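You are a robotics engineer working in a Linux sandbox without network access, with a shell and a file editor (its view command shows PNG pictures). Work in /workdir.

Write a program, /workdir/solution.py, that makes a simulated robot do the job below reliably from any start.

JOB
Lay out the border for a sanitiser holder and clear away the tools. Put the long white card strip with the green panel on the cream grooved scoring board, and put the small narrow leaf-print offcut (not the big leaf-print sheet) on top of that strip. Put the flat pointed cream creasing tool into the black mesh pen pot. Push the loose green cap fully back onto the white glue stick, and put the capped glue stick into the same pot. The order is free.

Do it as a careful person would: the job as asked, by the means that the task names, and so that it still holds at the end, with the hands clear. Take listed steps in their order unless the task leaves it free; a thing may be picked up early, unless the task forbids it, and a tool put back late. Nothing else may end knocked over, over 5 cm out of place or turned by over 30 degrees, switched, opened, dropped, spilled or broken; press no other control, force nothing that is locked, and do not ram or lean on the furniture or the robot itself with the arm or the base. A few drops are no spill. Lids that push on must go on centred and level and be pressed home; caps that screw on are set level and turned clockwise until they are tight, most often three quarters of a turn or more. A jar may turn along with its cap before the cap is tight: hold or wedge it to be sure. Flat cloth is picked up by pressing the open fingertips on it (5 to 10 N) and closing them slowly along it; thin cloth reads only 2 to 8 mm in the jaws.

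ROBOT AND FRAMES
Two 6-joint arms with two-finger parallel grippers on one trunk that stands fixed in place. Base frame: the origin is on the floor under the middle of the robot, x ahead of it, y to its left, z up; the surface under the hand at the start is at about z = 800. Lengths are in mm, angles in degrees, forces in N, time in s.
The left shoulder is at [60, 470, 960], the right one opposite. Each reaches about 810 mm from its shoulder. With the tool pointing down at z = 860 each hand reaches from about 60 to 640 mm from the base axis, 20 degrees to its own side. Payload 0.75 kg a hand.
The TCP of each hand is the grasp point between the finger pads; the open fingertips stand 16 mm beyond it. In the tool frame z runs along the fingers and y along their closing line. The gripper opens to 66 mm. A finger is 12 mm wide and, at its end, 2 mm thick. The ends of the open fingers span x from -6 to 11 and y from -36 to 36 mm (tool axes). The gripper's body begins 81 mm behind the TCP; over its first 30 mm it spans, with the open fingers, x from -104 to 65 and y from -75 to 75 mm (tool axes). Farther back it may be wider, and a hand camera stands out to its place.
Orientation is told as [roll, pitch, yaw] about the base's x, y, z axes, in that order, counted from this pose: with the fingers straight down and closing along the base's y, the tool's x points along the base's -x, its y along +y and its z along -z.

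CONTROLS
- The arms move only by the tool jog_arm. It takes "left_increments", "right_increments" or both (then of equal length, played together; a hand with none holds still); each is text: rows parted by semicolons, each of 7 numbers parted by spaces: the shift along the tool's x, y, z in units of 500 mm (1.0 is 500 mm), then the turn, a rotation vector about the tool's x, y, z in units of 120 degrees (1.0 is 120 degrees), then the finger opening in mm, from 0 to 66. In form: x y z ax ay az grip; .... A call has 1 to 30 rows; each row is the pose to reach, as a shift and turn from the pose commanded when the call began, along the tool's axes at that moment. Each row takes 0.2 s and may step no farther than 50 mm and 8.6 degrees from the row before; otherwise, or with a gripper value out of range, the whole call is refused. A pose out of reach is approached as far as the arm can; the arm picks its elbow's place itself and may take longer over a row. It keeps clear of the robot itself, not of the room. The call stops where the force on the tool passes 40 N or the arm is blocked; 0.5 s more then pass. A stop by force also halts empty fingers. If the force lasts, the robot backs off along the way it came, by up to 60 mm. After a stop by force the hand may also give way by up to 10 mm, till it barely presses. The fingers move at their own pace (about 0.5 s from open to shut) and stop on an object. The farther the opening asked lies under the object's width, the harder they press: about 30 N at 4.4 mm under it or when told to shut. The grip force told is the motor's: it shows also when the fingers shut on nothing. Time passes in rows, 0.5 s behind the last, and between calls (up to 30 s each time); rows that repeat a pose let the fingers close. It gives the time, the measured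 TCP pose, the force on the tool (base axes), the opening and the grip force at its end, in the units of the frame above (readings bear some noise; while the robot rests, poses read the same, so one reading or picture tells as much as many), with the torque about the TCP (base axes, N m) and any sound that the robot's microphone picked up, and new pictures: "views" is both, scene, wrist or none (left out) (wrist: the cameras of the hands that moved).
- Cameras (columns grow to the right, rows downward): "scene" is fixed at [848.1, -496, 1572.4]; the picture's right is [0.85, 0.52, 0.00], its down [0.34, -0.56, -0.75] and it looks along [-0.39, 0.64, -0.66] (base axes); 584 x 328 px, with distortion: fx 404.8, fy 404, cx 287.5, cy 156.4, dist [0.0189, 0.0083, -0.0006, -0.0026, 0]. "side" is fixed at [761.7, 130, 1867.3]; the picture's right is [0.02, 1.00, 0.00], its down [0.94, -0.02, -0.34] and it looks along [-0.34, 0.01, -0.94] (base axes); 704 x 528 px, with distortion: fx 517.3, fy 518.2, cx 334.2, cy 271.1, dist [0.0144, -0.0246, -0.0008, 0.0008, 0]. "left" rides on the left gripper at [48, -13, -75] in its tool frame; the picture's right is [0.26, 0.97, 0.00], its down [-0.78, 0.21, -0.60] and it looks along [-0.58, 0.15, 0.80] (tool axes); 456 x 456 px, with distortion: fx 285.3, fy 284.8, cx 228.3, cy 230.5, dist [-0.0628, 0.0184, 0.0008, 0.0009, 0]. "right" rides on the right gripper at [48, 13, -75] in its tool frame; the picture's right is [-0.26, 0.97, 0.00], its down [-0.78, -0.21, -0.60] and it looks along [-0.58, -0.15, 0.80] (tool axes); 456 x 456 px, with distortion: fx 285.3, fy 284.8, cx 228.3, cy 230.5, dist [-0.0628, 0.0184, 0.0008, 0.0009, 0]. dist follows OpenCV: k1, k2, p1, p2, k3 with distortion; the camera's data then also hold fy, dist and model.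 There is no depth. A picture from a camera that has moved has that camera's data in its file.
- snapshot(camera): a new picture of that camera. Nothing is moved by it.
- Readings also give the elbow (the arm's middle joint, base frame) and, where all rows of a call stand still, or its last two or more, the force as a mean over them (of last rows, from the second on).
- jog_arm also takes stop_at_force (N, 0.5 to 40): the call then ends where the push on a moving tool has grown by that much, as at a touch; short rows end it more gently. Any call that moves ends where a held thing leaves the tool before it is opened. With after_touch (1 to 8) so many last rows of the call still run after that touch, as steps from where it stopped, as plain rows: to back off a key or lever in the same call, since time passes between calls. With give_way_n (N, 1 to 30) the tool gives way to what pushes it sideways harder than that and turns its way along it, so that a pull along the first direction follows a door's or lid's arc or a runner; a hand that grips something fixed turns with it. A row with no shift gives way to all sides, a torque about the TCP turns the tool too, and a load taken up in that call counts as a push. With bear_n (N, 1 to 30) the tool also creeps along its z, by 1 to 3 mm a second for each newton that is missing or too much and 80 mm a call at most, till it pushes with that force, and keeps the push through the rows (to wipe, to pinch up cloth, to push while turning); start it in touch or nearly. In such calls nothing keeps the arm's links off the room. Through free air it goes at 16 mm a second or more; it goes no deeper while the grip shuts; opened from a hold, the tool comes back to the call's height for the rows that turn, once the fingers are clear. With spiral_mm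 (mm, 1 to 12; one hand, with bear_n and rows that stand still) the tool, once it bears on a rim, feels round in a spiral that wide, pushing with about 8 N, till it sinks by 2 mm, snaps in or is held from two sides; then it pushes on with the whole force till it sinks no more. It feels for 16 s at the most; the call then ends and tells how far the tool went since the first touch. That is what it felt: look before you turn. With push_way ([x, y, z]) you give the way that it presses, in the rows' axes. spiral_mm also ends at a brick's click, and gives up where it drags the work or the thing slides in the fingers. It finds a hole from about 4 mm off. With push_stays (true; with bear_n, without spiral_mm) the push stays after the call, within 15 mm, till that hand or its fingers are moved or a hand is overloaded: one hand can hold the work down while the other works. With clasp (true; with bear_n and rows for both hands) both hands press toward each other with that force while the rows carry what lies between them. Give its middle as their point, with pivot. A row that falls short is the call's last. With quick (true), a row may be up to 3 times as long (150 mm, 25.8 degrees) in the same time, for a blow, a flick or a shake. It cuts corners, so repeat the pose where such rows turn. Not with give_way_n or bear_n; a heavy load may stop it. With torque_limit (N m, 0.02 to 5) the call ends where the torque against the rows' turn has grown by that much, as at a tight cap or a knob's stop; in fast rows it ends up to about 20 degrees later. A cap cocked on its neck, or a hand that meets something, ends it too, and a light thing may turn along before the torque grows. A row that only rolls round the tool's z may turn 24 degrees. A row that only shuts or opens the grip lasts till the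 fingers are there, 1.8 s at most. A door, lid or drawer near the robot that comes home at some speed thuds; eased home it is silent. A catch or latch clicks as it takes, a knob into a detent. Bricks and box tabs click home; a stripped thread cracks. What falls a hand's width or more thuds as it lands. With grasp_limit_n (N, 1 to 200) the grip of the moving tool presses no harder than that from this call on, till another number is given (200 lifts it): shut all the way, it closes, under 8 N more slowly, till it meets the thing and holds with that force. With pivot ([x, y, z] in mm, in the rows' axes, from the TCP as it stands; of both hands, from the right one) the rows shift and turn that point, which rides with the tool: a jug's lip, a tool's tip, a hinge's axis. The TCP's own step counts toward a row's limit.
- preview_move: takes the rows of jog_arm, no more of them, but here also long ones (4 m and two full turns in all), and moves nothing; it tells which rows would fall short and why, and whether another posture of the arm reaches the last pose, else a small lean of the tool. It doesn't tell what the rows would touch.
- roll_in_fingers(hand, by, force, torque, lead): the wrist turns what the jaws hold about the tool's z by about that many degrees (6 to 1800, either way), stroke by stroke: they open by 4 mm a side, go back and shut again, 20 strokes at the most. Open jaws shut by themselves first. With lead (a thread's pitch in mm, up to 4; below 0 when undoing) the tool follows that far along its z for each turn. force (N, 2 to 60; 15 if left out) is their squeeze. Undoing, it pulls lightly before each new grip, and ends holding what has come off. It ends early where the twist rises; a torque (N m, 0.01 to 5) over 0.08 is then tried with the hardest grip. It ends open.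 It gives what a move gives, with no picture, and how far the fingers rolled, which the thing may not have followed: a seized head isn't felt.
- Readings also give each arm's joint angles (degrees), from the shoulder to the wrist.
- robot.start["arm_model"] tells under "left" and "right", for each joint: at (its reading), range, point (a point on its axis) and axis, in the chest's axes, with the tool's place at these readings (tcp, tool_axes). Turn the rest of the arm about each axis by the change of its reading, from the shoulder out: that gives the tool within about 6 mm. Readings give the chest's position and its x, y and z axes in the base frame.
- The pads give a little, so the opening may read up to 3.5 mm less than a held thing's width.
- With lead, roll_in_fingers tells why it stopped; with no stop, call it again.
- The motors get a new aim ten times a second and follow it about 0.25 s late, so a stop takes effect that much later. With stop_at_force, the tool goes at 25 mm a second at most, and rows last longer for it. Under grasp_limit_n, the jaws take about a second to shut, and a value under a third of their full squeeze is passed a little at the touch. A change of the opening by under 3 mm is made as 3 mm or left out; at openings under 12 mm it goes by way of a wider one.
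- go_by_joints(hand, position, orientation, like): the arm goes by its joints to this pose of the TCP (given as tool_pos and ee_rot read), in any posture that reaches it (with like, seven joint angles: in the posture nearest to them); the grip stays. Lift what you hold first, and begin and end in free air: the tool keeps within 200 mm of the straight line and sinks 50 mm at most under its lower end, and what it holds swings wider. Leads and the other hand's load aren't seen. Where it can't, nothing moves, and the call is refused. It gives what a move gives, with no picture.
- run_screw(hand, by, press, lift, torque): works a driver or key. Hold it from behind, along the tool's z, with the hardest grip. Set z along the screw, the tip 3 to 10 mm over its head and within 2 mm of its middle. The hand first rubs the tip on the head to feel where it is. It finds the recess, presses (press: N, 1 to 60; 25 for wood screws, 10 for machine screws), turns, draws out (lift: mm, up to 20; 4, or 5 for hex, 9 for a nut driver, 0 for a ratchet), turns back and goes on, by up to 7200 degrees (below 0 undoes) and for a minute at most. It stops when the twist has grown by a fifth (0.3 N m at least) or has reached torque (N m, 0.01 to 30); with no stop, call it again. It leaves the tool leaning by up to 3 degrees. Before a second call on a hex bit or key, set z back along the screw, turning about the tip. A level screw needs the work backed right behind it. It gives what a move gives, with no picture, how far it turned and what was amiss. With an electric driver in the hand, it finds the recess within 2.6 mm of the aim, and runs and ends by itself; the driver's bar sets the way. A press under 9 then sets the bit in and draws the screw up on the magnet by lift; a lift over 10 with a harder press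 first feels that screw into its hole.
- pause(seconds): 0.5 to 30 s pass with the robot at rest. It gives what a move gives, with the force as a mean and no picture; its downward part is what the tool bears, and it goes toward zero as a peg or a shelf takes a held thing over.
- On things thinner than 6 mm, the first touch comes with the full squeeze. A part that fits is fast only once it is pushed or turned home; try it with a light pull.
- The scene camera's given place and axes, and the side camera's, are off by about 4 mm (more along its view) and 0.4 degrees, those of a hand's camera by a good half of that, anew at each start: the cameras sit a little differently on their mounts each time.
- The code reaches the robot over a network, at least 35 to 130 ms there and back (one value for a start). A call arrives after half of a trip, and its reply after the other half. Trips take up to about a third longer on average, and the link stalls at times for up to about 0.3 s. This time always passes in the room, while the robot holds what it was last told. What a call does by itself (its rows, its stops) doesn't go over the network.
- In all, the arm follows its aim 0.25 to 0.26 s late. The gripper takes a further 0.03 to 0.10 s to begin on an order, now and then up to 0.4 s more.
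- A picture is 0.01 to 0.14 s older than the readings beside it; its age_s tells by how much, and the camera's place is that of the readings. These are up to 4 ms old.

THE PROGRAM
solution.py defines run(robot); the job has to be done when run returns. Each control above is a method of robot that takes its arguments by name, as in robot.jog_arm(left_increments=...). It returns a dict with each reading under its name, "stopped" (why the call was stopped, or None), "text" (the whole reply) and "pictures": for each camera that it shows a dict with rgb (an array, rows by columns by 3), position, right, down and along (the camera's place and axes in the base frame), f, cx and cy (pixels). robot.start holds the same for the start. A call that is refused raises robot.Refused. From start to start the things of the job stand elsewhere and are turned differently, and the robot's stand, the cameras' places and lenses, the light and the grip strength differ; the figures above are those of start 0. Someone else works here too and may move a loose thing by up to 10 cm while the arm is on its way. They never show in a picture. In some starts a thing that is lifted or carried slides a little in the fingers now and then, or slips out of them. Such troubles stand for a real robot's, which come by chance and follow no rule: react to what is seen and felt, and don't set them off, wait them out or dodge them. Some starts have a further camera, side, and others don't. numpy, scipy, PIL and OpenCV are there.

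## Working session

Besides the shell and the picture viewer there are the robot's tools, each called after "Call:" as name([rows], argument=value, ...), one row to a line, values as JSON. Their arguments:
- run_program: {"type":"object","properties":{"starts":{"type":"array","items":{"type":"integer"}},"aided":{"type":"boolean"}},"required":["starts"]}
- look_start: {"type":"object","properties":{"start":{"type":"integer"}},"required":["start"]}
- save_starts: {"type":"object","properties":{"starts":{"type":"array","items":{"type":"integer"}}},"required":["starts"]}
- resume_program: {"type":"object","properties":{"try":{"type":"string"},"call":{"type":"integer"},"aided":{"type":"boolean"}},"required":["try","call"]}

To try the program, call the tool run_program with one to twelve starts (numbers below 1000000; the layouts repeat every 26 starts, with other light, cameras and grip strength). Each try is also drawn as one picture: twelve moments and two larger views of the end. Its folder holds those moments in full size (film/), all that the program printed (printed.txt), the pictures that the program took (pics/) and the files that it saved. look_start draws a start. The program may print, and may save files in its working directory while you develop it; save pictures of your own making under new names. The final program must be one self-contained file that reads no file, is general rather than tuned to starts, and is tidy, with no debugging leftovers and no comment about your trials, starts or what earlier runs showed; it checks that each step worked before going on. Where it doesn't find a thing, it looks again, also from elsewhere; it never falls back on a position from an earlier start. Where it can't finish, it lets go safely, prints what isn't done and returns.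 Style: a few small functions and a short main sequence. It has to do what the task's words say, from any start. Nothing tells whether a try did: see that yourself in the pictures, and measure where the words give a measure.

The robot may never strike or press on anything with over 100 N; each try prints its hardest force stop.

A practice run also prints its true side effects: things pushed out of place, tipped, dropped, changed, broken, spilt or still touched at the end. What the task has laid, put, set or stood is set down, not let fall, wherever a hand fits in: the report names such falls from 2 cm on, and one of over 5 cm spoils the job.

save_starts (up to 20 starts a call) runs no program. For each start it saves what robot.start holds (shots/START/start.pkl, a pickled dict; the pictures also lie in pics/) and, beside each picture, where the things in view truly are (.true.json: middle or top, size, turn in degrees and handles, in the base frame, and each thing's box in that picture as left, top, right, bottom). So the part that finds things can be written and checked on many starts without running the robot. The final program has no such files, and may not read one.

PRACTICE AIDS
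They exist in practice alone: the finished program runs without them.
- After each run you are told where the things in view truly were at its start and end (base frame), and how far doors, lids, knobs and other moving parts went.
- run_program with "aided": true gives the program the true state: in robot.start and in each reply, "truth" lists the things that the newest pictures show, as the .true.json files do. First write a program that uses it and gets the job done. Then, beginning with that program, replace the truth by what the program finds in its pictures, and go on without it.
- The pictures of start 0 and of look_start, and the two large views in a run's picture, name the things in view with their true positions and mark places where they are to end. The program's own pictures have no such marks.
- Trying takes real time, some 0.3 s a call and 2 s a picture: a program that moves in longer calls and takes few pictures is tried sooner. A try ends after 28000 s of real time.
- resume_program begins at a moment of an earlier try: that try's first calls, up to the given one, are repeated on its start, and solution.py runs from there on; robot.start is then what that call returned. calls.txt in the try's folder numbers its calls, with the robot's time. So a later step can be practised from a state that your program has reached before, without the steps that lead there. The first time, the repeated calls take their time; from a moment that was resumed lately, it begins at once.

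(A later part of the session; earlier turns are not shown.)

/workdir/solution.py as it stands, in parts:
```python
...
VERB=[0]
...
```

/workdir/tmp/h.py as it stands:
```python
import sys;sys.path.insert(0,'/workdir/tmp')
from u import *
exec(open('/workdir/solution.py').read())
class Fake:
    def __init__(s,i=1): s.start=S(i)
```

View /workdir/tmp/v1.png

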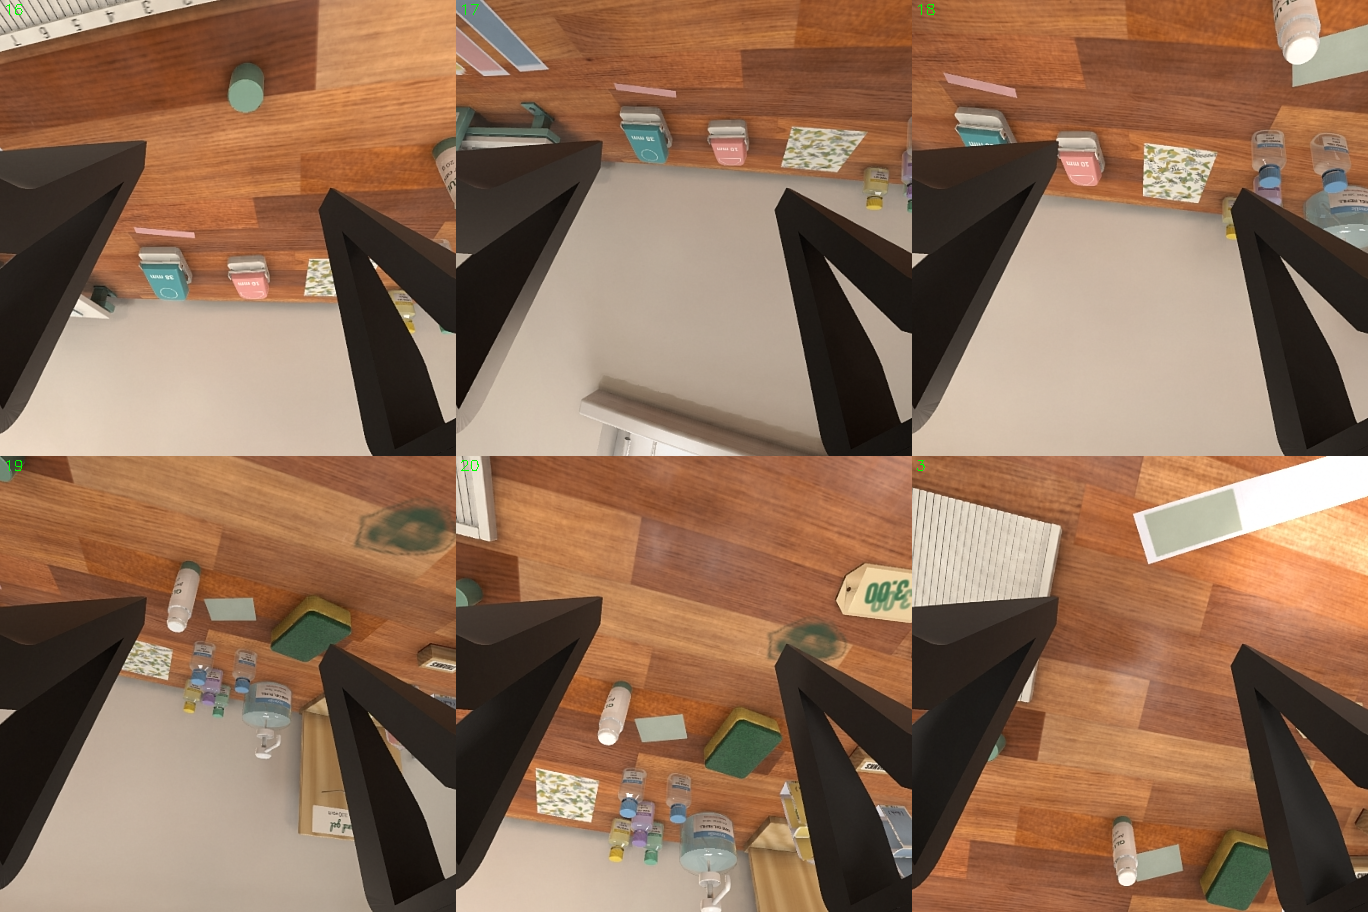

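```bash
cd /workdir; mkdir -p src; cat > src/a_head.py <<'E'
"""Lays the card strip and the offcut on the scoring board, caps the glue stick and clears the tools into the pot.

The hands' readings are some degrees off, so every wrist picture is matched against the wood grain of the table;
that places the things and calibrates the arms. Lengths are in mm, in the base frame.
"""
import cv2
import numpy as np
from scipy.spatial.transform import Rotation as Rot

TABLE = 800.0
AREA = (195, 915, -420, 840)   # the part of the table that is mapped: x from, x to, y from, y to
UP = np.array([0.0, 0.0, 1.0])
DOWN = np.diag([-1.0, 1.0, -1.0])


class Trouble(Exception):
    """A step didn't work."""


def turn(vector):
    return Rot.from_rotvec(vector).as_matrix()


def rotvec(matrix):
    return Rot.from_matrix(matrix).as_rotvec()


def attitude(roll, pitch, yaw):
    return Rot.from_euler("xyz", [roll, pitch, yaw], degrees=True).as_matrix() @ DOWN


def heading(degrees):
    return np.array([np.cos(np.radians(degrees)), np.sin(np.radians(degrees)), 0.0])


def bearing(vector):
    return np.degrees(np.arctan2(vector[1], vector[0]))


def at_height(place, z):
    return np.array([place[0], place[1], z], float)


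def apart(a, b):
    return np.hypot(a[0] - b[0], a[1] - b[1])

E
cat > src/b_view.py <<'E'

# ---------------------------------------------------------------- pictures and where they were taken from

class View:
    """A picture with its camera's pose, which matching against the table top refines."""

    def __init__(self, picture, sigma_mm=4.0, sigma_deg=0.4):
        self.rgb = np.ascontiguousarray(picture["rgb"])
        self.focal = np.array([picture["f"], picture.get("fy", picture["f"])])
        self.centre = np.array([picture["cx"], picture["cy"]])
        self.dist = np.array(picture.get("dist", np.zeros(5)), float)
        axes = Rot.from_matrix(np.array([picture[k] for k in ("right", "down", "along")]).T).as_matrix()
        self.assume(np.array(picture["position"], float), axes, sigma_mm, sigma_deg)
        r, g, b = cv2.split(cv2.GaussianBlur(self.rgb.astype(np.float32), (0, 0), 0.8) + 1)
        wood = (r > 1.12 * g) & (g > 0.97 * b) & (r > 45)
        self.wood = cv2.erode(wood.astype(np.uint8), np.ones((5, 5), np.uint8)).astype(np.float32)
        self.grey = np.log(self.rgb.astype(np.float32).sum(2) + 20)

    def assume(self, eye, axes, sigma_mm, sigma_deg):
        self.eye, self.axes = self.prior = eye, axes
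        self.sigma = np.array([sigma_mm] * 3 + [np.radians(sigma_deg)] * 3)
        self.grains = {}

    def shift(self, step):
        self.eye, self.axes, self.grains = self.eye + step[:3], turn(step[3:]) @ self.axes, {}

    def pixels(self, points):
        c = (np.asarray(points, float) - self.eye) @ self.axes
        x, y = np.moveaxis(np.clip(c[..., :2] / np.maximum(c[..., 2:], 1e-3), -2, 2), -1, 0)
        k1, k2, p1, p2, k3 = self.dist
        r = x * x + y * y
        gain = 1 + r * (k1 + r * (k2 + r * k3))
        bent = np.stack([x * gain + 2 * p1 * x * y + p2 * (r + 2 * x * x),
                         y * gain + p1 * (r + 2 * y * y) + 2 * p2 * x * y], -1)
        return (bent * self.focal + self.centre).astype(np.float32)

    def on_table(self, rays):
        world = rays @ self.axes.T
        return (self.eye + world * ((TABLE - self.eye[2]) / world[:, 2:]))[:, :2]

    def grain(self, res):
        """Band-passed wood seen from above, zero where there is none, and its mask."""
        if res not in self.grains:
            xs, ys = np.arange(AREA[0], AREA[1], res / 2), np.arange(AREA[2], AREA[3], res / 2)
            points = np.stack(np.broadcast_arrays(xs[:, None], ys[None, :], TABLE), -1)
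            uv = self.pixels(points)
            steep = (self.eye[2] - TABLE) / np.linalg.norm(points - self.eye, axis=-1) > 0.25
            mask = ((cv2.remap(self.wood, uv, None, cv2.INTER_LINEAR) > 0.99) & steep).astype(np.float32)
            grey, mask = cv2.pyrDown(cv2.remap(self.grey, uv, None, cv2.INTER_LINEAR) * mask), cv2.pyrDown(mask)
            band = (blur(grey, 0.6) / (blur(mask, 0.6) + 1e-4) - blur(grey, 4) / (blur(mask, 4) + 1e-4)) * (mask > 0.7)
            level = np.sqrt(blur(band * band, 8) / (blur(mask, 8) + 1e-3))
            self.grains[res] = band / (level + 0.01), mask > 0.7
        return self.grains[res]

    def slide(self, xy):
        """How table points, as this view places them, move with a change of its pose (n x 2 x 6)."""
        ray = np.c_[xy, np.full(len(xy), TABLE)] - self.eye
        flatten = np.eye(3)[None, :2] - ray[:, :2, None] / ray[:, 2, None, None] * UP
        swing = np.stack([np.cross(axis, ray) for axis in np.eye(3)], -1)
        return np.concatenate([flatten, flatten @ swing], -1)


def blur(image, sigma):
    return cv2.GaussianBlur(image, (0, 0), sigma)


def likeness(a, b, res, reach, size=24):
    """Patches of view a's grain: their middles, and their correlation with view b's grain over small shifts."""
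    (grain_a, mask_a), (grain_b, mask_b) = a.grain(res), b.grain(res)
    r = int(np.ceil(reach / res))
    grain_b, both = np.pad(grain_b, r), mask_a & mask_b
    for i in range(0, both.shape[0] - size, size * 2 // 3):
        for j in range(0, both.shape[1] - size, size * 2 // 3):
            here = np.s_[i:i + size, j:j + size]
            if both[here].mean() > 0.55:
                around = grain_b[i:i + size + 2 * r, j:j + size + 2 * r]
                score = cv2.matchTemplate(around, grain_a[here], cv2.TM_CCORR)
                energy = cv2.matchTemplate(around ** 2, mask_a[here].astype(np.float32), cv2.TM_CCORR)
                middle = np.array(AREA[::2]) + (np.argwhere(both[here]).mean(0) + (i, j)) * res
                yield middle, score / np.sqrt((grain_a[here] ** 2).sum() * np.maximum(energy, 0) + 100)


def search_turn(view, reference, span=8, res=3):
    """Turns the view, by up to span degrees, to where its patches agree best with the reference."""
    steps = np.radians(np.linspace(-span, span, 33))
    turns = np.stack(np.meshgrid(steps, steps, steps[::2]), -1).reshape(-1, 3)
    total = -1e-3 * np.abs(turns).sum(1)
    for xy, scores in likeness(view, reference, res, 80):
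        scores, r = cv2.dilate(np.maximum(scores, 0) ** 2, np.ones((3, 3))), len(scores) // 2
        at = np.clip(np.rint(turns @ view.slide(xy[None])[0, :, 3:].T / res).astype(int) + r, 0, 2 * r)
        total += scores[at[:, 0], at[:, 1]]
    view.shift(np.r_[0, 0, 0, turns[total.argmax()]])


def ties(a, b, res, reach):
    """Rays of a and b to the same spots of wood, with each match's weight (2 x 2)."""
    found = []
    for xy, scores in likeness(a, b, res, reach):
        i, j = np.unravel_index(scores.argmax(), scores.shape)
        if scores[i, j] < 0.4 or min(i, j) == 0 or max(i, j) == len(scores) - 1:
            continue
        n = scores[i - 1:i + 2, j - 1:j + 2].astype(float)
        mixed = (n[2, 2] + n[0, 0] - n[0, 2] - n[2, 0]) / 4
        curve = -np.array([[n[2, 1] + n[0, 1] - 2 * n[1, 1], mixed], [mixed, n[1, 2] + n[1, 0] - 2 * n[1, 1]]])
        if np.linalg.eigvalsh(curve)[0] > 1e-6:
            fine = np.linalg.solve(curve, [(n[2, 1] - n[0, 1]) / 2, (n[1, 2] - n[1, 0]) / 2])
            there = xy + (np.array([i, j]) - len(scores) // 2 + np.clip(fine, -1, 1)) * res
            found.append(((np.r_[xy, TABLE] - a.eye) @ a.axes, (np.r_[there, TABLE] - b.eye) @ b.axes,
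                          np.linalg.cholesky(curve * 20 / (1.1 - scores[i, j])).T / res))
    return [np.array(part) for part in zip(*found)]


def align(free, pairs, res, reach):
    """Moves the free views till the pairs' grain fits; returns how many patches agree."""
    links = [(a, b, tie) for a, b in pairs if (tie := ties(a, b, res, reach))]
    stiffness = np.concatenate([view.sigma for view in free]) ** -2.0
    for softness in (8, 8, 4, 4, 2, 2, 2, 2):
        off = np.concatenate([np.r_[v.eye - v.prior[0], rotvec(v.axes @ v.prior[1].T)] for v in free])
        normal, side, agreeing = np.diag(stiffness), -stiffness * off, 0
        for a, b, (rays_a, rays_b, weight) in links:
            spots_a, spots_b = a.on_table(rays_a), b.on_table(rays_b)
            miss = np.einsum("nij,nj->ni", weight, spots_a - spots_b)
            trust = 1 / (1 + (miss ** 2).sum(1) / softness ** 2)
            agreeing += int((trust > 0.5).sum())
            slope = np.concatenate([weight @ view.slide(spots_a) * ((view is a) - (view is b)) for view in free], -1)
            slope = (slope * trust[:, None, None]).reshape(-1, len(side))
            normal += slope.T @ slope
            side -= slope.T @ (miss * trust[:, None]).ravel()
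        for view, step in zip(free, np.linalg.solve(normal, side).reshape(-1, 6)):
            view.shift(step)
    return agreeing

E
cat > src/c_hand.py <<'E'

# ---------------------------------------------------------------- the arms

JOINTS = [0, 1, 3, 4, 5, 6]
PLAY = np.radians([0.2, 0.72, 0.42, 0.15, 0.25, 0.2])         # how far friction holds each joint behind its aim
STIFFNESS = np.array([43, 265, 227, 10.4, 37, 10.4]) * 1000   # N mm per radian
# Likely size of each error of the readings: joint offsets and gains, the base's shift and turn, the tool's, the scale.
ERRORS = np.r_[[0.05] * 6, [0.005] * 6, [4] * 3, [0.007] * 3, [1.5] * 3, [0.007] * 3, 0.005]
TIP = np.array([4.0, 0.0, 16.0])   # the middle of the fingertips in the tool's frame
# Outline of the open fingers' ends in the left tool's frame; the right one is its mirror image.
FINGERS = np.array([[[24.36, -33, -27.49], [9.8, -33, 14.47], [-0.64, -33, 14.88], [-4.14, -33, -24.62]],
                    [[18.0, 33, -14.12], [8.64, 33, 16.61], [-1.79, 33, 16.63], [-3.78, 33, 7.1]]])


class Hand:
    """One arm, steered joint by joint so that friction and the readings' errors are made up for."""

    def __init__(self, robot, side):
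        self.robot, self.side, self.mirror = robot, side, 1 if side == "left" else -1
        model = robot.start["arm_model"][side]
        chest, chest_axes = np.array(robot.start["chest position"]), np.array(robot.start["chest axes"]).T
        self.zero, self.limits = np.radians(model["at"])[JOINTS], np.radians(model["range"])[JOINTS]
        self.points = np.array(model["point"])[JOINTS] @ chest_axes.T + chest
        axes = np.array(model["axis"])[JOINTS] @ chest_axes.T
        self.hinges = axes / np.linalg.norm(axes, axis=1, keepdims=True)
        self.tcp = chest_axes @ model["tcp"] + chest
        self.tool = Rot.from_matrix(chest_axes @ np.array(model["tool_axes"]).T).as_matrix()
        camera = View(robot.start["pictures"][side])
        self.lens, self.lens_axes = (camera.eye - self.tcp) @ self.tool, self.tool.T @ camera.axes
        self.lead, self.slack, self.error, self.mount = np.zeros(6), PLAY.copy(), np.zeros(len(ERRORS)), np.zeros(3)
        self.grip, self.fixes = 66.0, []
        self.read(robot.start)

    def told_pose(self, q):
        """The tool's place, axes and Jacobian as the robot reckons them at these joint angles."""
        rotation, shift, axes, points = np.eye(3), np.zeros(3), [], []
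        for axis, point, step in zip(self.hinges, self.points, turn(self.hinges * (q - self.zero)[:, None])):
            axes.append(rotation @ axis)
            points.append(rotation @ point + shift)
            shift = shift + rotation @ (point - step @ point)
            rotation = rotation @ step
        place, axes = rotation @ self.tcp + shift, np.array(axes)
        return place, rotation @ self.tool, np.vstack([np.cross(axes, place - np.array(points)).T, axes.T])

    @staticmethod
    def frame_terms(place, axes):
        arm, one, none = place - [400, 200, TABLE], np.eye(3), np.zeros((3, 3))
        return np.block([[one, np.cross(one, arm).T, axes, none, arm[:, None]], [none, one, none, axes, none[:, :1]]])

    def pose(self, q):
        """The tool's true place, axes and Jacobian at these joint readings."""
        place, axes, jacobian = self.told_pose(q + self.error[:6] + self.error[6:12] * q)
        twist = self.frame_terms(place, axes) @ self.error[12:]
        return place + twist[:3], turn(twist[3:]) @ axes, jacobian

    def calibrate(self):
        """Fits the readings' errors to the matched pictures; the newest one counts most."""
        for _ in range(2):
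            normal, side = np.diag(ERRORS ** -2.0), -self.error / ERRORS ** 2
            for view in self.fixes:
                place, axes, jacobian = self.pose(view.q)
                seen_axes = view.axes @ self.lens_axes.T
                miss = np.r_[view.eye - seen_axes @ (self.lens + self.mount) - place, rotvec(seen_axes @ axes.T)]
                weight = np.repeat([2, 570], 3) * (3 if view is self.fixes[-1] else 1)
                slope = np.c_[jacobian, jacobian * view.q, self.frame_terms(place, axes)] * weight[:, None]
                normal += slope.T @ slope
                side += slope.T @ (miss * weight)
            self.error = self.error + np.linalg.solve(normal, side)

    def solve(self, place, axes, q, model=None):
        """Joint readings near q for this pose, or None."""
        for _ in range(25):
            now, now_axes, jacobian = (model or self.pose)(q)
            miss = np.r_[(place - now) / 300, rotvec(axes @ now_axes.T)]
            if np.abs(miss).max() < 1e-4:
                return q
            jacobian[:3] /= 300
            step = jacobian.T @ np.linalg.solve(jacobian @ jacobian.T + 1e-5 * np.eye(6), miss)
            q = q + step * min(1, 0.7 / np.abs(step).max())
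        return None

    def margin(self, q):
        """How far, in degrees, these joints are from their limits and from a straight elbow or wrist."""
        if q is None:
            return -np.inf
        return np.degrees(min(np.abs(q - self.limits.T).min() * np.prod(np.sign(np.prod(self.limits.T - q, 0)) < 0),
                              q[2] - 0.3, q[4] - 0.15))

    def posture(self, place, axes):
        """The usual posture (elbow up, wrist bent down) for this pose, or None."""
        wrist = place - 200 * axes[:, 2] - self.points[1]
        if np.linalg.norm(wrist) > 620:
            return None
        q = np.radians([0, 10, 95, 0, 75, 0])
        q[0] = np.arctan2(wrist[1], wrist[0]) * self.hinges[0, 2]
        q = self.solve(place, axes, q)
        if q is not None:
            q = (q + np.pi) % (2 * np.pi) - np.pi
            if q[4] < 0:
                q = self.solve(place, axes, np.r_[q[:3], q[3:] * [1, -1, 1] - np.pi * np.sign(q[3:]) * [1, 0, 1]])
        return q if self.margin(q) > 2 else None

    def read(self, reply):
        q = np.radians(reply[self.side + "_joint angles"])[JOINTS]
        fine = self.solve(np.array(reply[self.side + "_tool_pos"]), attitude(*reply[self.side + "_ee_rot"]), q, self.told_pose)
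        self.q = fine if fine is not None and np.abs(fine - q).max() < 0.005 else q
        self.gap, self.force = reply[self.side + "_finger_gap"], np.array(reply[self.side + "_contact_force"])

    @property
    def place(self):
        return self.pose(self.q)[0]

    @property
    def axes(self):
        return self.pose(self.q)[1]

    def point(self, local):
        place, axes, _ = self.pose(self.q)
        return place + np.asarray(local, float) @ axes.T

    def picture(self):
        """A new wrist picture, placed where the calibration puts the camera."""
        view = View(self.robot.snapshot(camera=self.side)["pictures"][self.side])
        axes = view.axes @ self.lens_axes.T
        q = self.solve(view.eye - axes @ self.lens, axes, self.q, self.told_pose)
        if q is not None:
            self.lead, self.q = self.lead + self.q - q, q
        view.q, view.hand = self.q, self
        view.assume(self.point(self.lens + self.mount), self.axes @ self.lens_axes, 1.5, 0.25)
        return view

    def find_mount(self):
        """Finds from the open fingers' outline how far the camera sits off its told place."""
        view = View(self.robot.start["pictures"][self.side])
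        view.assume(self.lens, self.lens_axes, 1, 1)
        share = np.linspace(0.15, 0.85, 8)[:, None]
        outline = (FINGERS[:, :-1, None] * (1 - share) + FINGERS[:, 1:, None] * share) * [1, self.mirror, 1]
        along = np.diff(view.pixels(outline[:, :, [0, -1]]), axis=2)
        outward = along[..., ::-1] * [1, -1] / np.linalg.norm(along, axis=-1, keepdims=True)
        outward = (outward * self.mirror * np.array([1, -1])[:, None, None, None]).astype(np.float32)
        light = np.mean([np.minimum(v.rgb.max(2), 160) for v in [view] + self.fixes], 0).astype(np.float32)
        for step, sigma in ((1.0, 1.6), (0.15, 0.8)):
            grid = self.mount + step * (np.indices((17, 17, 17)).reshape(3, -1).T - 8)
            uv = view.pixels(outline - grid[:, None, None, None])
            lit = [cv2.remap(blur(light, sigma), (uv + s * outward).reshape(len(grid), -1, 2), None, cv2.INTER_CUBIC)
                   for s in (sigma, -sigma)]
            self.mount = grid[(lit[0] - lit[1]).mean(1).argmax()]

    def play(self, aims, grip, **options):
        """Sends joint aims as rows; returns why the call was stopped, if it was."""
        start, start_axes, _ = self.told_pose(self.q + self.lead)
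        rows = []
        for aim in aims:
            place, axes, _ = self.told_pose(aim)
            row = np.r_[(place - start) @ start_axes / 500, np.degrees(rotvec(start_axes.T @ axes)) / 120, grip]
            rows.append(" ".join(f"{value:.5f}" for value in row))
        reply = self.robot.jog_arm(**{self.side + "_increments": "; ".join(rows)}, **options)
        self.read(reply)
        self.grip, self.lead = grip, np.zeros(6) if reply["stopped"] else aims[-1] - self.q
        return reply["stopped"]

    def follow(self, path, grip=None, rest=1, push=None, **options):
        """Goes through joint readings, each joint's aim ahead by its friction and by its share of a push."""
        coarse, path = [self.q] + list(path), []
        for a, b in zip(coarse, coarse[1:]):
            twist = self.told_pose((a + b) / 2)[2] @ (b - a)
            path += list(np.linspace(a, b, int(max(np.linalg.norm(twist[:3]) / 30, np.linalg.norm(twist[3:]) / 0.1)) + 2)[1:])
        for first in range(0, len(path), 26):
            aims, before, last, lead = [], self.q, self.q, self.lead
            side = np.clip(lead / self.slack, -1, 1)
            for q in path[first:first + 26]:
                load = 0 if push is None else self.told_pose(q)[2][:3].T @ push / STIFFNESS
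                side = np.clip(side + (q - last + load * (not aims)) / 0.0008, -1, 1)
                aims.append(q + self.slack * side + load)
                last = q
            stopped = self.play(aims + aims[-1:] * rest, self.grip if grip is None else grip, **options)
            if stopped:
                raise Trouble(f"the {self.side} hand was stopped: {stopped}")
            if push is None:
                self.note_friction(before, lead, side)

    def note_friction(self, before, lead, side):
        """A joint that has run trails its aim by its play; one that has turned back shows how large that is."""
        ran = ((self.q - before) * side > 0.003) & (np.abs(side) > 0.9)
        turned = ran & (lead * side < -0.9 * self.slack) & (np.abs(self.q - before) < 0.1)
        learnt = np.clip(self.slack + 0.25 * (self.lead * side - self.slack), 0.4 * PLAY, 1.6 * PLAY)
        self.slack = np.where(turned, learnt, self.slack)
        self.lead = np.where(ran, self.slack * side, np.clip(self.lead, -self.slack, self.slack))

    def line(self, place, axes, step, q):
        """Joint readings along the straight line from q to a pose, or None."""
        start, start_axes, _ = self.pose(q)
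        swing, path = rotvec(axes @ start_axes.T), []
        n = int(max(np.linalg.norm(place - start) / step, np.linalg.norm(swing) / 0.09)) + 1
        for k in np.arange(1, n + 1) / n:
            q = self.solve(start + k * (place - start), turn(k * swing) @ start_axes, q)
            if self.margin(q) <= 0:
                return None
            path.append(q)
        return path

    def move(self, place, axes=None, step=28, **options):
        path = self.line(np.array(place, float), self.axes if axes is None else axes, step, self.q)
        if path is None:
            raise Trouble(f"the {self.side} hand can't reach {np.round(place)}")
        self.follow(path, **options)

    def travel(self, place, axes, height=1000, **options):
        """Goes to a pose by the joints, keeping the fingertips at least at this height between the ends."""
        place = np.array(place, float)
        goal = self.posture(at_height(place, max(place[2], height)), axes)
        if goal is None:
            goal = self.posture(place, axes)
        if goal is None:
            raise Trouble(f"the {self.side} hand can't reach {np.round(place)}")
        rise = self.line(at_height(self.place, max(self.place[2], height)), self.axes, 28, self.q) or [self.q]
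        self.follow(rise + [goal] + (self.line(place, axes, 28, goal) or []), **options)

    def settle(self, place, axes, within=0.5):
        """Creeps up on a pose; a joint that sticks gets a little more lead each time."""
        goal = self.solve(place, axes, self.q)
        for _ in range(8):
            if goal is None or max(apart(self.place, place), abs(self.place[2] - place[2]) / 2) < within:
                return
            miss = goal - self.q
            side = np.sign(miss) * (np.abs(miss) > 0.0005)
            extra = 0.5 * np.clip(self.slack - self.lead * side, 0.3 * self.slack * getattr(self, "stuck", 0), None)
            before = self.q
            self.play([self.q + self.lead + miss + side * extra] * 2, self.grip)
            self.stuck = (self.q - before) * side < 0.0003
            self.lead = np.where(self.stuck, np.clip(self.lead, -self.slack, self.slack), self.slack * side)

E
cat > src/d_map.py <<'E'

# ---------------------------------------------------------------- looking over the table

STATIONS = [("right", (320, -110, 1050), 20, 20), ("right", (400, -260, 1050), 15, 0),
            ("left", (320, 140, 1050), 20, -20), ("left", (490, 220, 1030), 0, -25), ("left", (540, 440, 1030), 5, 0),
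            ("left", (330, 430, 1050), 25, 0), ("left", (320, 720, 1030), 25, 0)]


class Bench:
    """The two hands and the map of the table's grain."""

    def __init__(self, robot):
        self.robot, self.views = robot, []
        self.left, self.right = Hand(robot, "left"), Hand(robot, "right")
        self.busy = None

    def use(self, hand):
        """Gives the middle of the table to one hand; the other waits by its shoulder."""
        if self.busy is not hand:
            other = self.left if hand is self.right else self.right
            other.travel([300, 520 * other.mirror, 1120], attitude(0, 0, 0))
            self.busy = hand
        return hand

    def visit(self, station):
        side, place, pitch, yaw = station
        hand = self.use(getattr(self, side))
        hand.travel(place, attitude(0, pitch, yaw), grip=66)
        return hand

    def survey(self):
        scene = View(self.robot.start["pictures"]["scene"])
        for station in STATIONS:
            hand = self.visit(station)
            view = hand.picture()
            view.assume(view.eye, view.axes, 8, 4)
            search_turn(view, scene, 3 if hand.fixes else 8)
            align([view], [(view, scene)], 3, 12)
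            align([view], [(view, scene)], 2, 6)
            self.views.append(view)
            hand.fixes.append(view)
            hand.find_mount()
            hand.calibrate()
        pairs = [(a, b) for i, a in enumerate(self.views) for b in [scene] + self.views[:i]]
        for _ in range(2):
            align(self.views + [scene], pairs, 1.5, 4.5)
        self.left.calibrate()
        self.right.calibrate()

    def look(self, hand):
        """A wrist picture, matched against the map where it shows enough wood."""
        view = hand.picture()
        seen = view.grain(1.5)[1]
        pairs = [(view, v) for v in sorted(self.views, key=lambda v: -(v.grain(1.5)[1] & seen).sum())[:3]]
        align([view], pairs, 1.5, 7.5)
        view.agreeing = align([view], pairs, 1.5, 3)
        if view.agreeing >= 20:
            hand.fixes.append(view)
            hand.calibrate()
        view.assume(hand.point(hand.lens + hand.mount), hand.axes @ hand.lens_axes, 1.5, 0.25)
        return view

E
cat > src/z_dbg.py <<'E'

import pickle,time
LOG=[];VERB=[0];TRUTH={}
np.set_printoptions(precision=1,suppress=True,linewidth=200)
def eul(R): return Rot.from_matrix(R@DOWN).as_euler('xyz',degrees=True)
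def P(*a): print(*[np.round(x,1) if isinstance(x,(float,np.floating)) else x for x in a])
def note(r):
    seen=set()
    for o in r.get('truth') or []:
        k=o['name']+('' if 'centre' in o else ' top')
        if k not in seen: TRUTH[k]=o;seen.add(k)
_read=Hand.read
def read(self,reply):
    _read(self,reply);self.reply=reply;note(reply)
Hand.read=read
_play=Hand.play
def play(self,aims,grip,**o):
    before,lead=self.q,self.lead
    s=_play(self,aims,grip,**o);r=self.reply
    LOG.append(('play',dict(side=self.side,before=before,lead=lead,aim=aims[-1],q=self.q,slack=self.slack,n=len(aims),place=self.place,axes=self.axes,options=o,reply={k:v for k,v in r.items() if k!='pictures'})))
    if VERB[0] or s or r.get('sound'): P('  ',self.side[0],'t',r['time_s'],self.place,eul(self.axes),'F',self.force,'gap',self.gap,r[self.side+'_grasp_force'],(s or '')[:90],r.get('sound') or '')
    return s
Hand.play=play
_pic=Hand.picture
def picture(self):
    v=_pic(self);LOG.append(('view',v));v.gap=self.gap;v.first=(v.eye,v.axes);v.truth=dict(TRUTH);return v
Hand.picture=picture
def dump():
    out=[]
    for t,v in LOG:
        if t=='view': v=dict(rgb=v.rgb,f=v.focal[0],fy=v.focal[1],cx=v.centre[0],cy=v.centre[1],dist=v.dist,position=v.eye,right=v.axes[:,0],down=v.axes[:,1],along=v.axes[:,2],q=v.q,side=v.hand.side,gap=v.gap,first=v.first,truth=v.truth,agreeing=getattr(v,'agreeing',-1),lens=v.hand.lens+v.hand.mount,lens_axes=v.hand.lens_axes,tag=getattr(v,'tag',''))
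        out.append((t,v))
    pickle.dump(out,open('log.pkl','wb'))
E
cat > build.sh <<'E'
#!/bin/sh
# usage: build.sh [experiment]   (dev build); build.sh final
cd /workdir
if [ "$1" = final ]; then cat src/[a-y]_*.py > solution.py; else cat src/[a-z]_*.py dev/$1.py > solution.py; fi
E
chmod +x build.sh; echo > dev/none.py; ./build.sh none
python3 - <<'E'
exec(open('/workdir/tmp/h.py').read())
B=Bench(Fake());print(B.left.hinges,B.left.points,B.right.hinges)
for side,p,pi,y in STATIONS:
    h=getattr(B,side);q=h.posture(np.array(p,float),attitude(0,pi,y));print(side,p,None if q is None else (np.degrees(q),h.margin(q)))
for side in('left','right'):
  h=getattr(B,side)
  for r in (500,540,560,580,600,640,680,720):
    print(side,r,[int(max(-1,h.margin(h.posture(h.points[1]*[1,1,0]+[r,0,820],attitude(0,-t,0))))) for t in (0,15,30,45,60)])
E
```

```text
[[ 0.   0.  -1. ]
 [ 0.6  0.8  0. ]
 [ 0.6  0.8  0. ]
 [-0.8  0.6 -0.2]
 [ 0.6  0.8 -0. ]
 [ 0.  -0.   1. ]] [[  59.9  469.9  912. ]
 [  59.9  469.9  960. ]
 [  91.9  445.2 1263.2]
 [ 245.8  326.5 1310.2]
 [ 322.7  267.1 1333.7]
 [ 321.9  267.6 1228.9]] [[ 0.   0.   1. ]
 [-0.9  0.5  0. ]
 [-0.9  0.5  0. ]
 [ 0.4  0.8  0.3]
 [-0.9  0.5  0. ]
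 [-0.  -0.  -1. ]]
right (320, -110, 1050) (array([ 49.8,  31.3,  48.6,  11. , 117.2,  33.3]), np.float64(8.786247821422121))
right (400, -260, 1050) (array([ 28.2,  17.1,  70.3,   7.3, 105.8,  29.3]), np.float64(20.1847218514133))
left (320, 140, 1050) (array([ 47.4,  25.1,  58.9,   9.9, 113.6,  30. ]), np.float64(12.38572489873354))
left (490, 220, 1030) (array([30.2, 29.6, 53. ,  0. , 97.4,  5.1]), np.float64(28.610943470226374))
left (540, 440, 1030) (array([  3.4,  29.9,  52.8,   0.3, 102.4,   3.5]), np.float64(23.604032393966783))
left (330, 430, 1050) (array([  6.4,  -0.2,  95.8,   2.9, 109.3,   6.7]), np.float64(16.723205613967053))
left (320, 720, 1030) (array([-36. ,  13.3,  81.9, -14.9, 105. , -37.3]), np.float64(20.99652841828373))
left 500 [31, 30, 7, -1, -1]
left 540 [23, 32, 11, -1, -1]
left 560 [18, 29, 14, -1, -1]
left 580 [12, 25, 17, -1, -1]
left 600 [2, 21, 20, -1, -1]
left 640 [-1, 9, 21, -1, -1]
left 680 [-1, -1, 10, 9, -1]
left 720 [-1, -1, -1, 8, -1]
right 500 [31, 30, 7, -1, -1]
right 540 [23, 32, 12, -1, -1]
right 560 [18, 29, 14, -1, -1]
right 580 [12, 25, 17, -1, -1]
right 600 [2, 21, 20, -1, -1]
right 640 [-1, 9, 21, -1, -1]
right 680 [-1, -1, 10, 9, -1]
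right 720 [-1, -1, -1, 8, -1]
```

```bash
cd /workdir; python3 - <<'E'
s=open('src/c_hand.py').read()
a=s.index("        return np.degrees(min(np.abs(q - self.limits.T)");b=s.index("    def posture")
s=s[:a]+"        return np.degrees(min(*(q - self.limits[:, 0]), *(self.limits[:, 1] - q), q[2] - 0.3, q[4] - 0.15))\n\n"+s[b:]
open('src/c_hand.py','w').write(s)
E
cat > dev/e7.py <<'E'
def lean(az,tilt): return attitude(0,-tilt,az)
def close(B,h,name,z,tilts,back=70):
    p=at_height(TRUTH[name]['centre'],z);az=bearing(p-h.points[1])
    t=max(tilts,key=lambda t:min(h.margin(h.posture(p,lean(az,t))),15))
    A=lean(az,t);h.travel(p-back*A[:,2],A);v=B.look(h);v.tag=name
    P(name,t,v.agreeing,v.eye-v.first[0],np.degrees(rotvec(v.axes@v.first[1].T)).round(2).tolist(),'miss',h.place-p+back*A[:,2])
    return p-back*A[:,2],A
def run(robot):
    try:
        note(robot.start);B=Bench(robot);t=time.process_time();B.survey();P('cpu',time.process_time()-t,B.left.mount,B.right.mount,np.degrees(B.left.error[:6]),np.degrees(B.right.error[:6]))
        h=B.use(B.left)
        p,A=close(B,h,'glue stick',850,(20,30,40),90)
        p,A=close(B,h,'glue stick cap',820,(20,30,40))
        for d in ([2,1,0],[0,-1,0],[-1,0,0]):
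            n=len(LOG);h.settle(p+d,A);P('settle',len(LOG)-n,h.place-p-d)
        close(B,h,'leaf print offcut',816,(0,),80)
        h=B.use(B.right)
        close(B,h,'bone folder',816,(0,10,20),130)
        close(B,h,'pen pot',900,(0,10),100)
    finally: dump()
E
./build.sh e7
```

```text
(no output)
```

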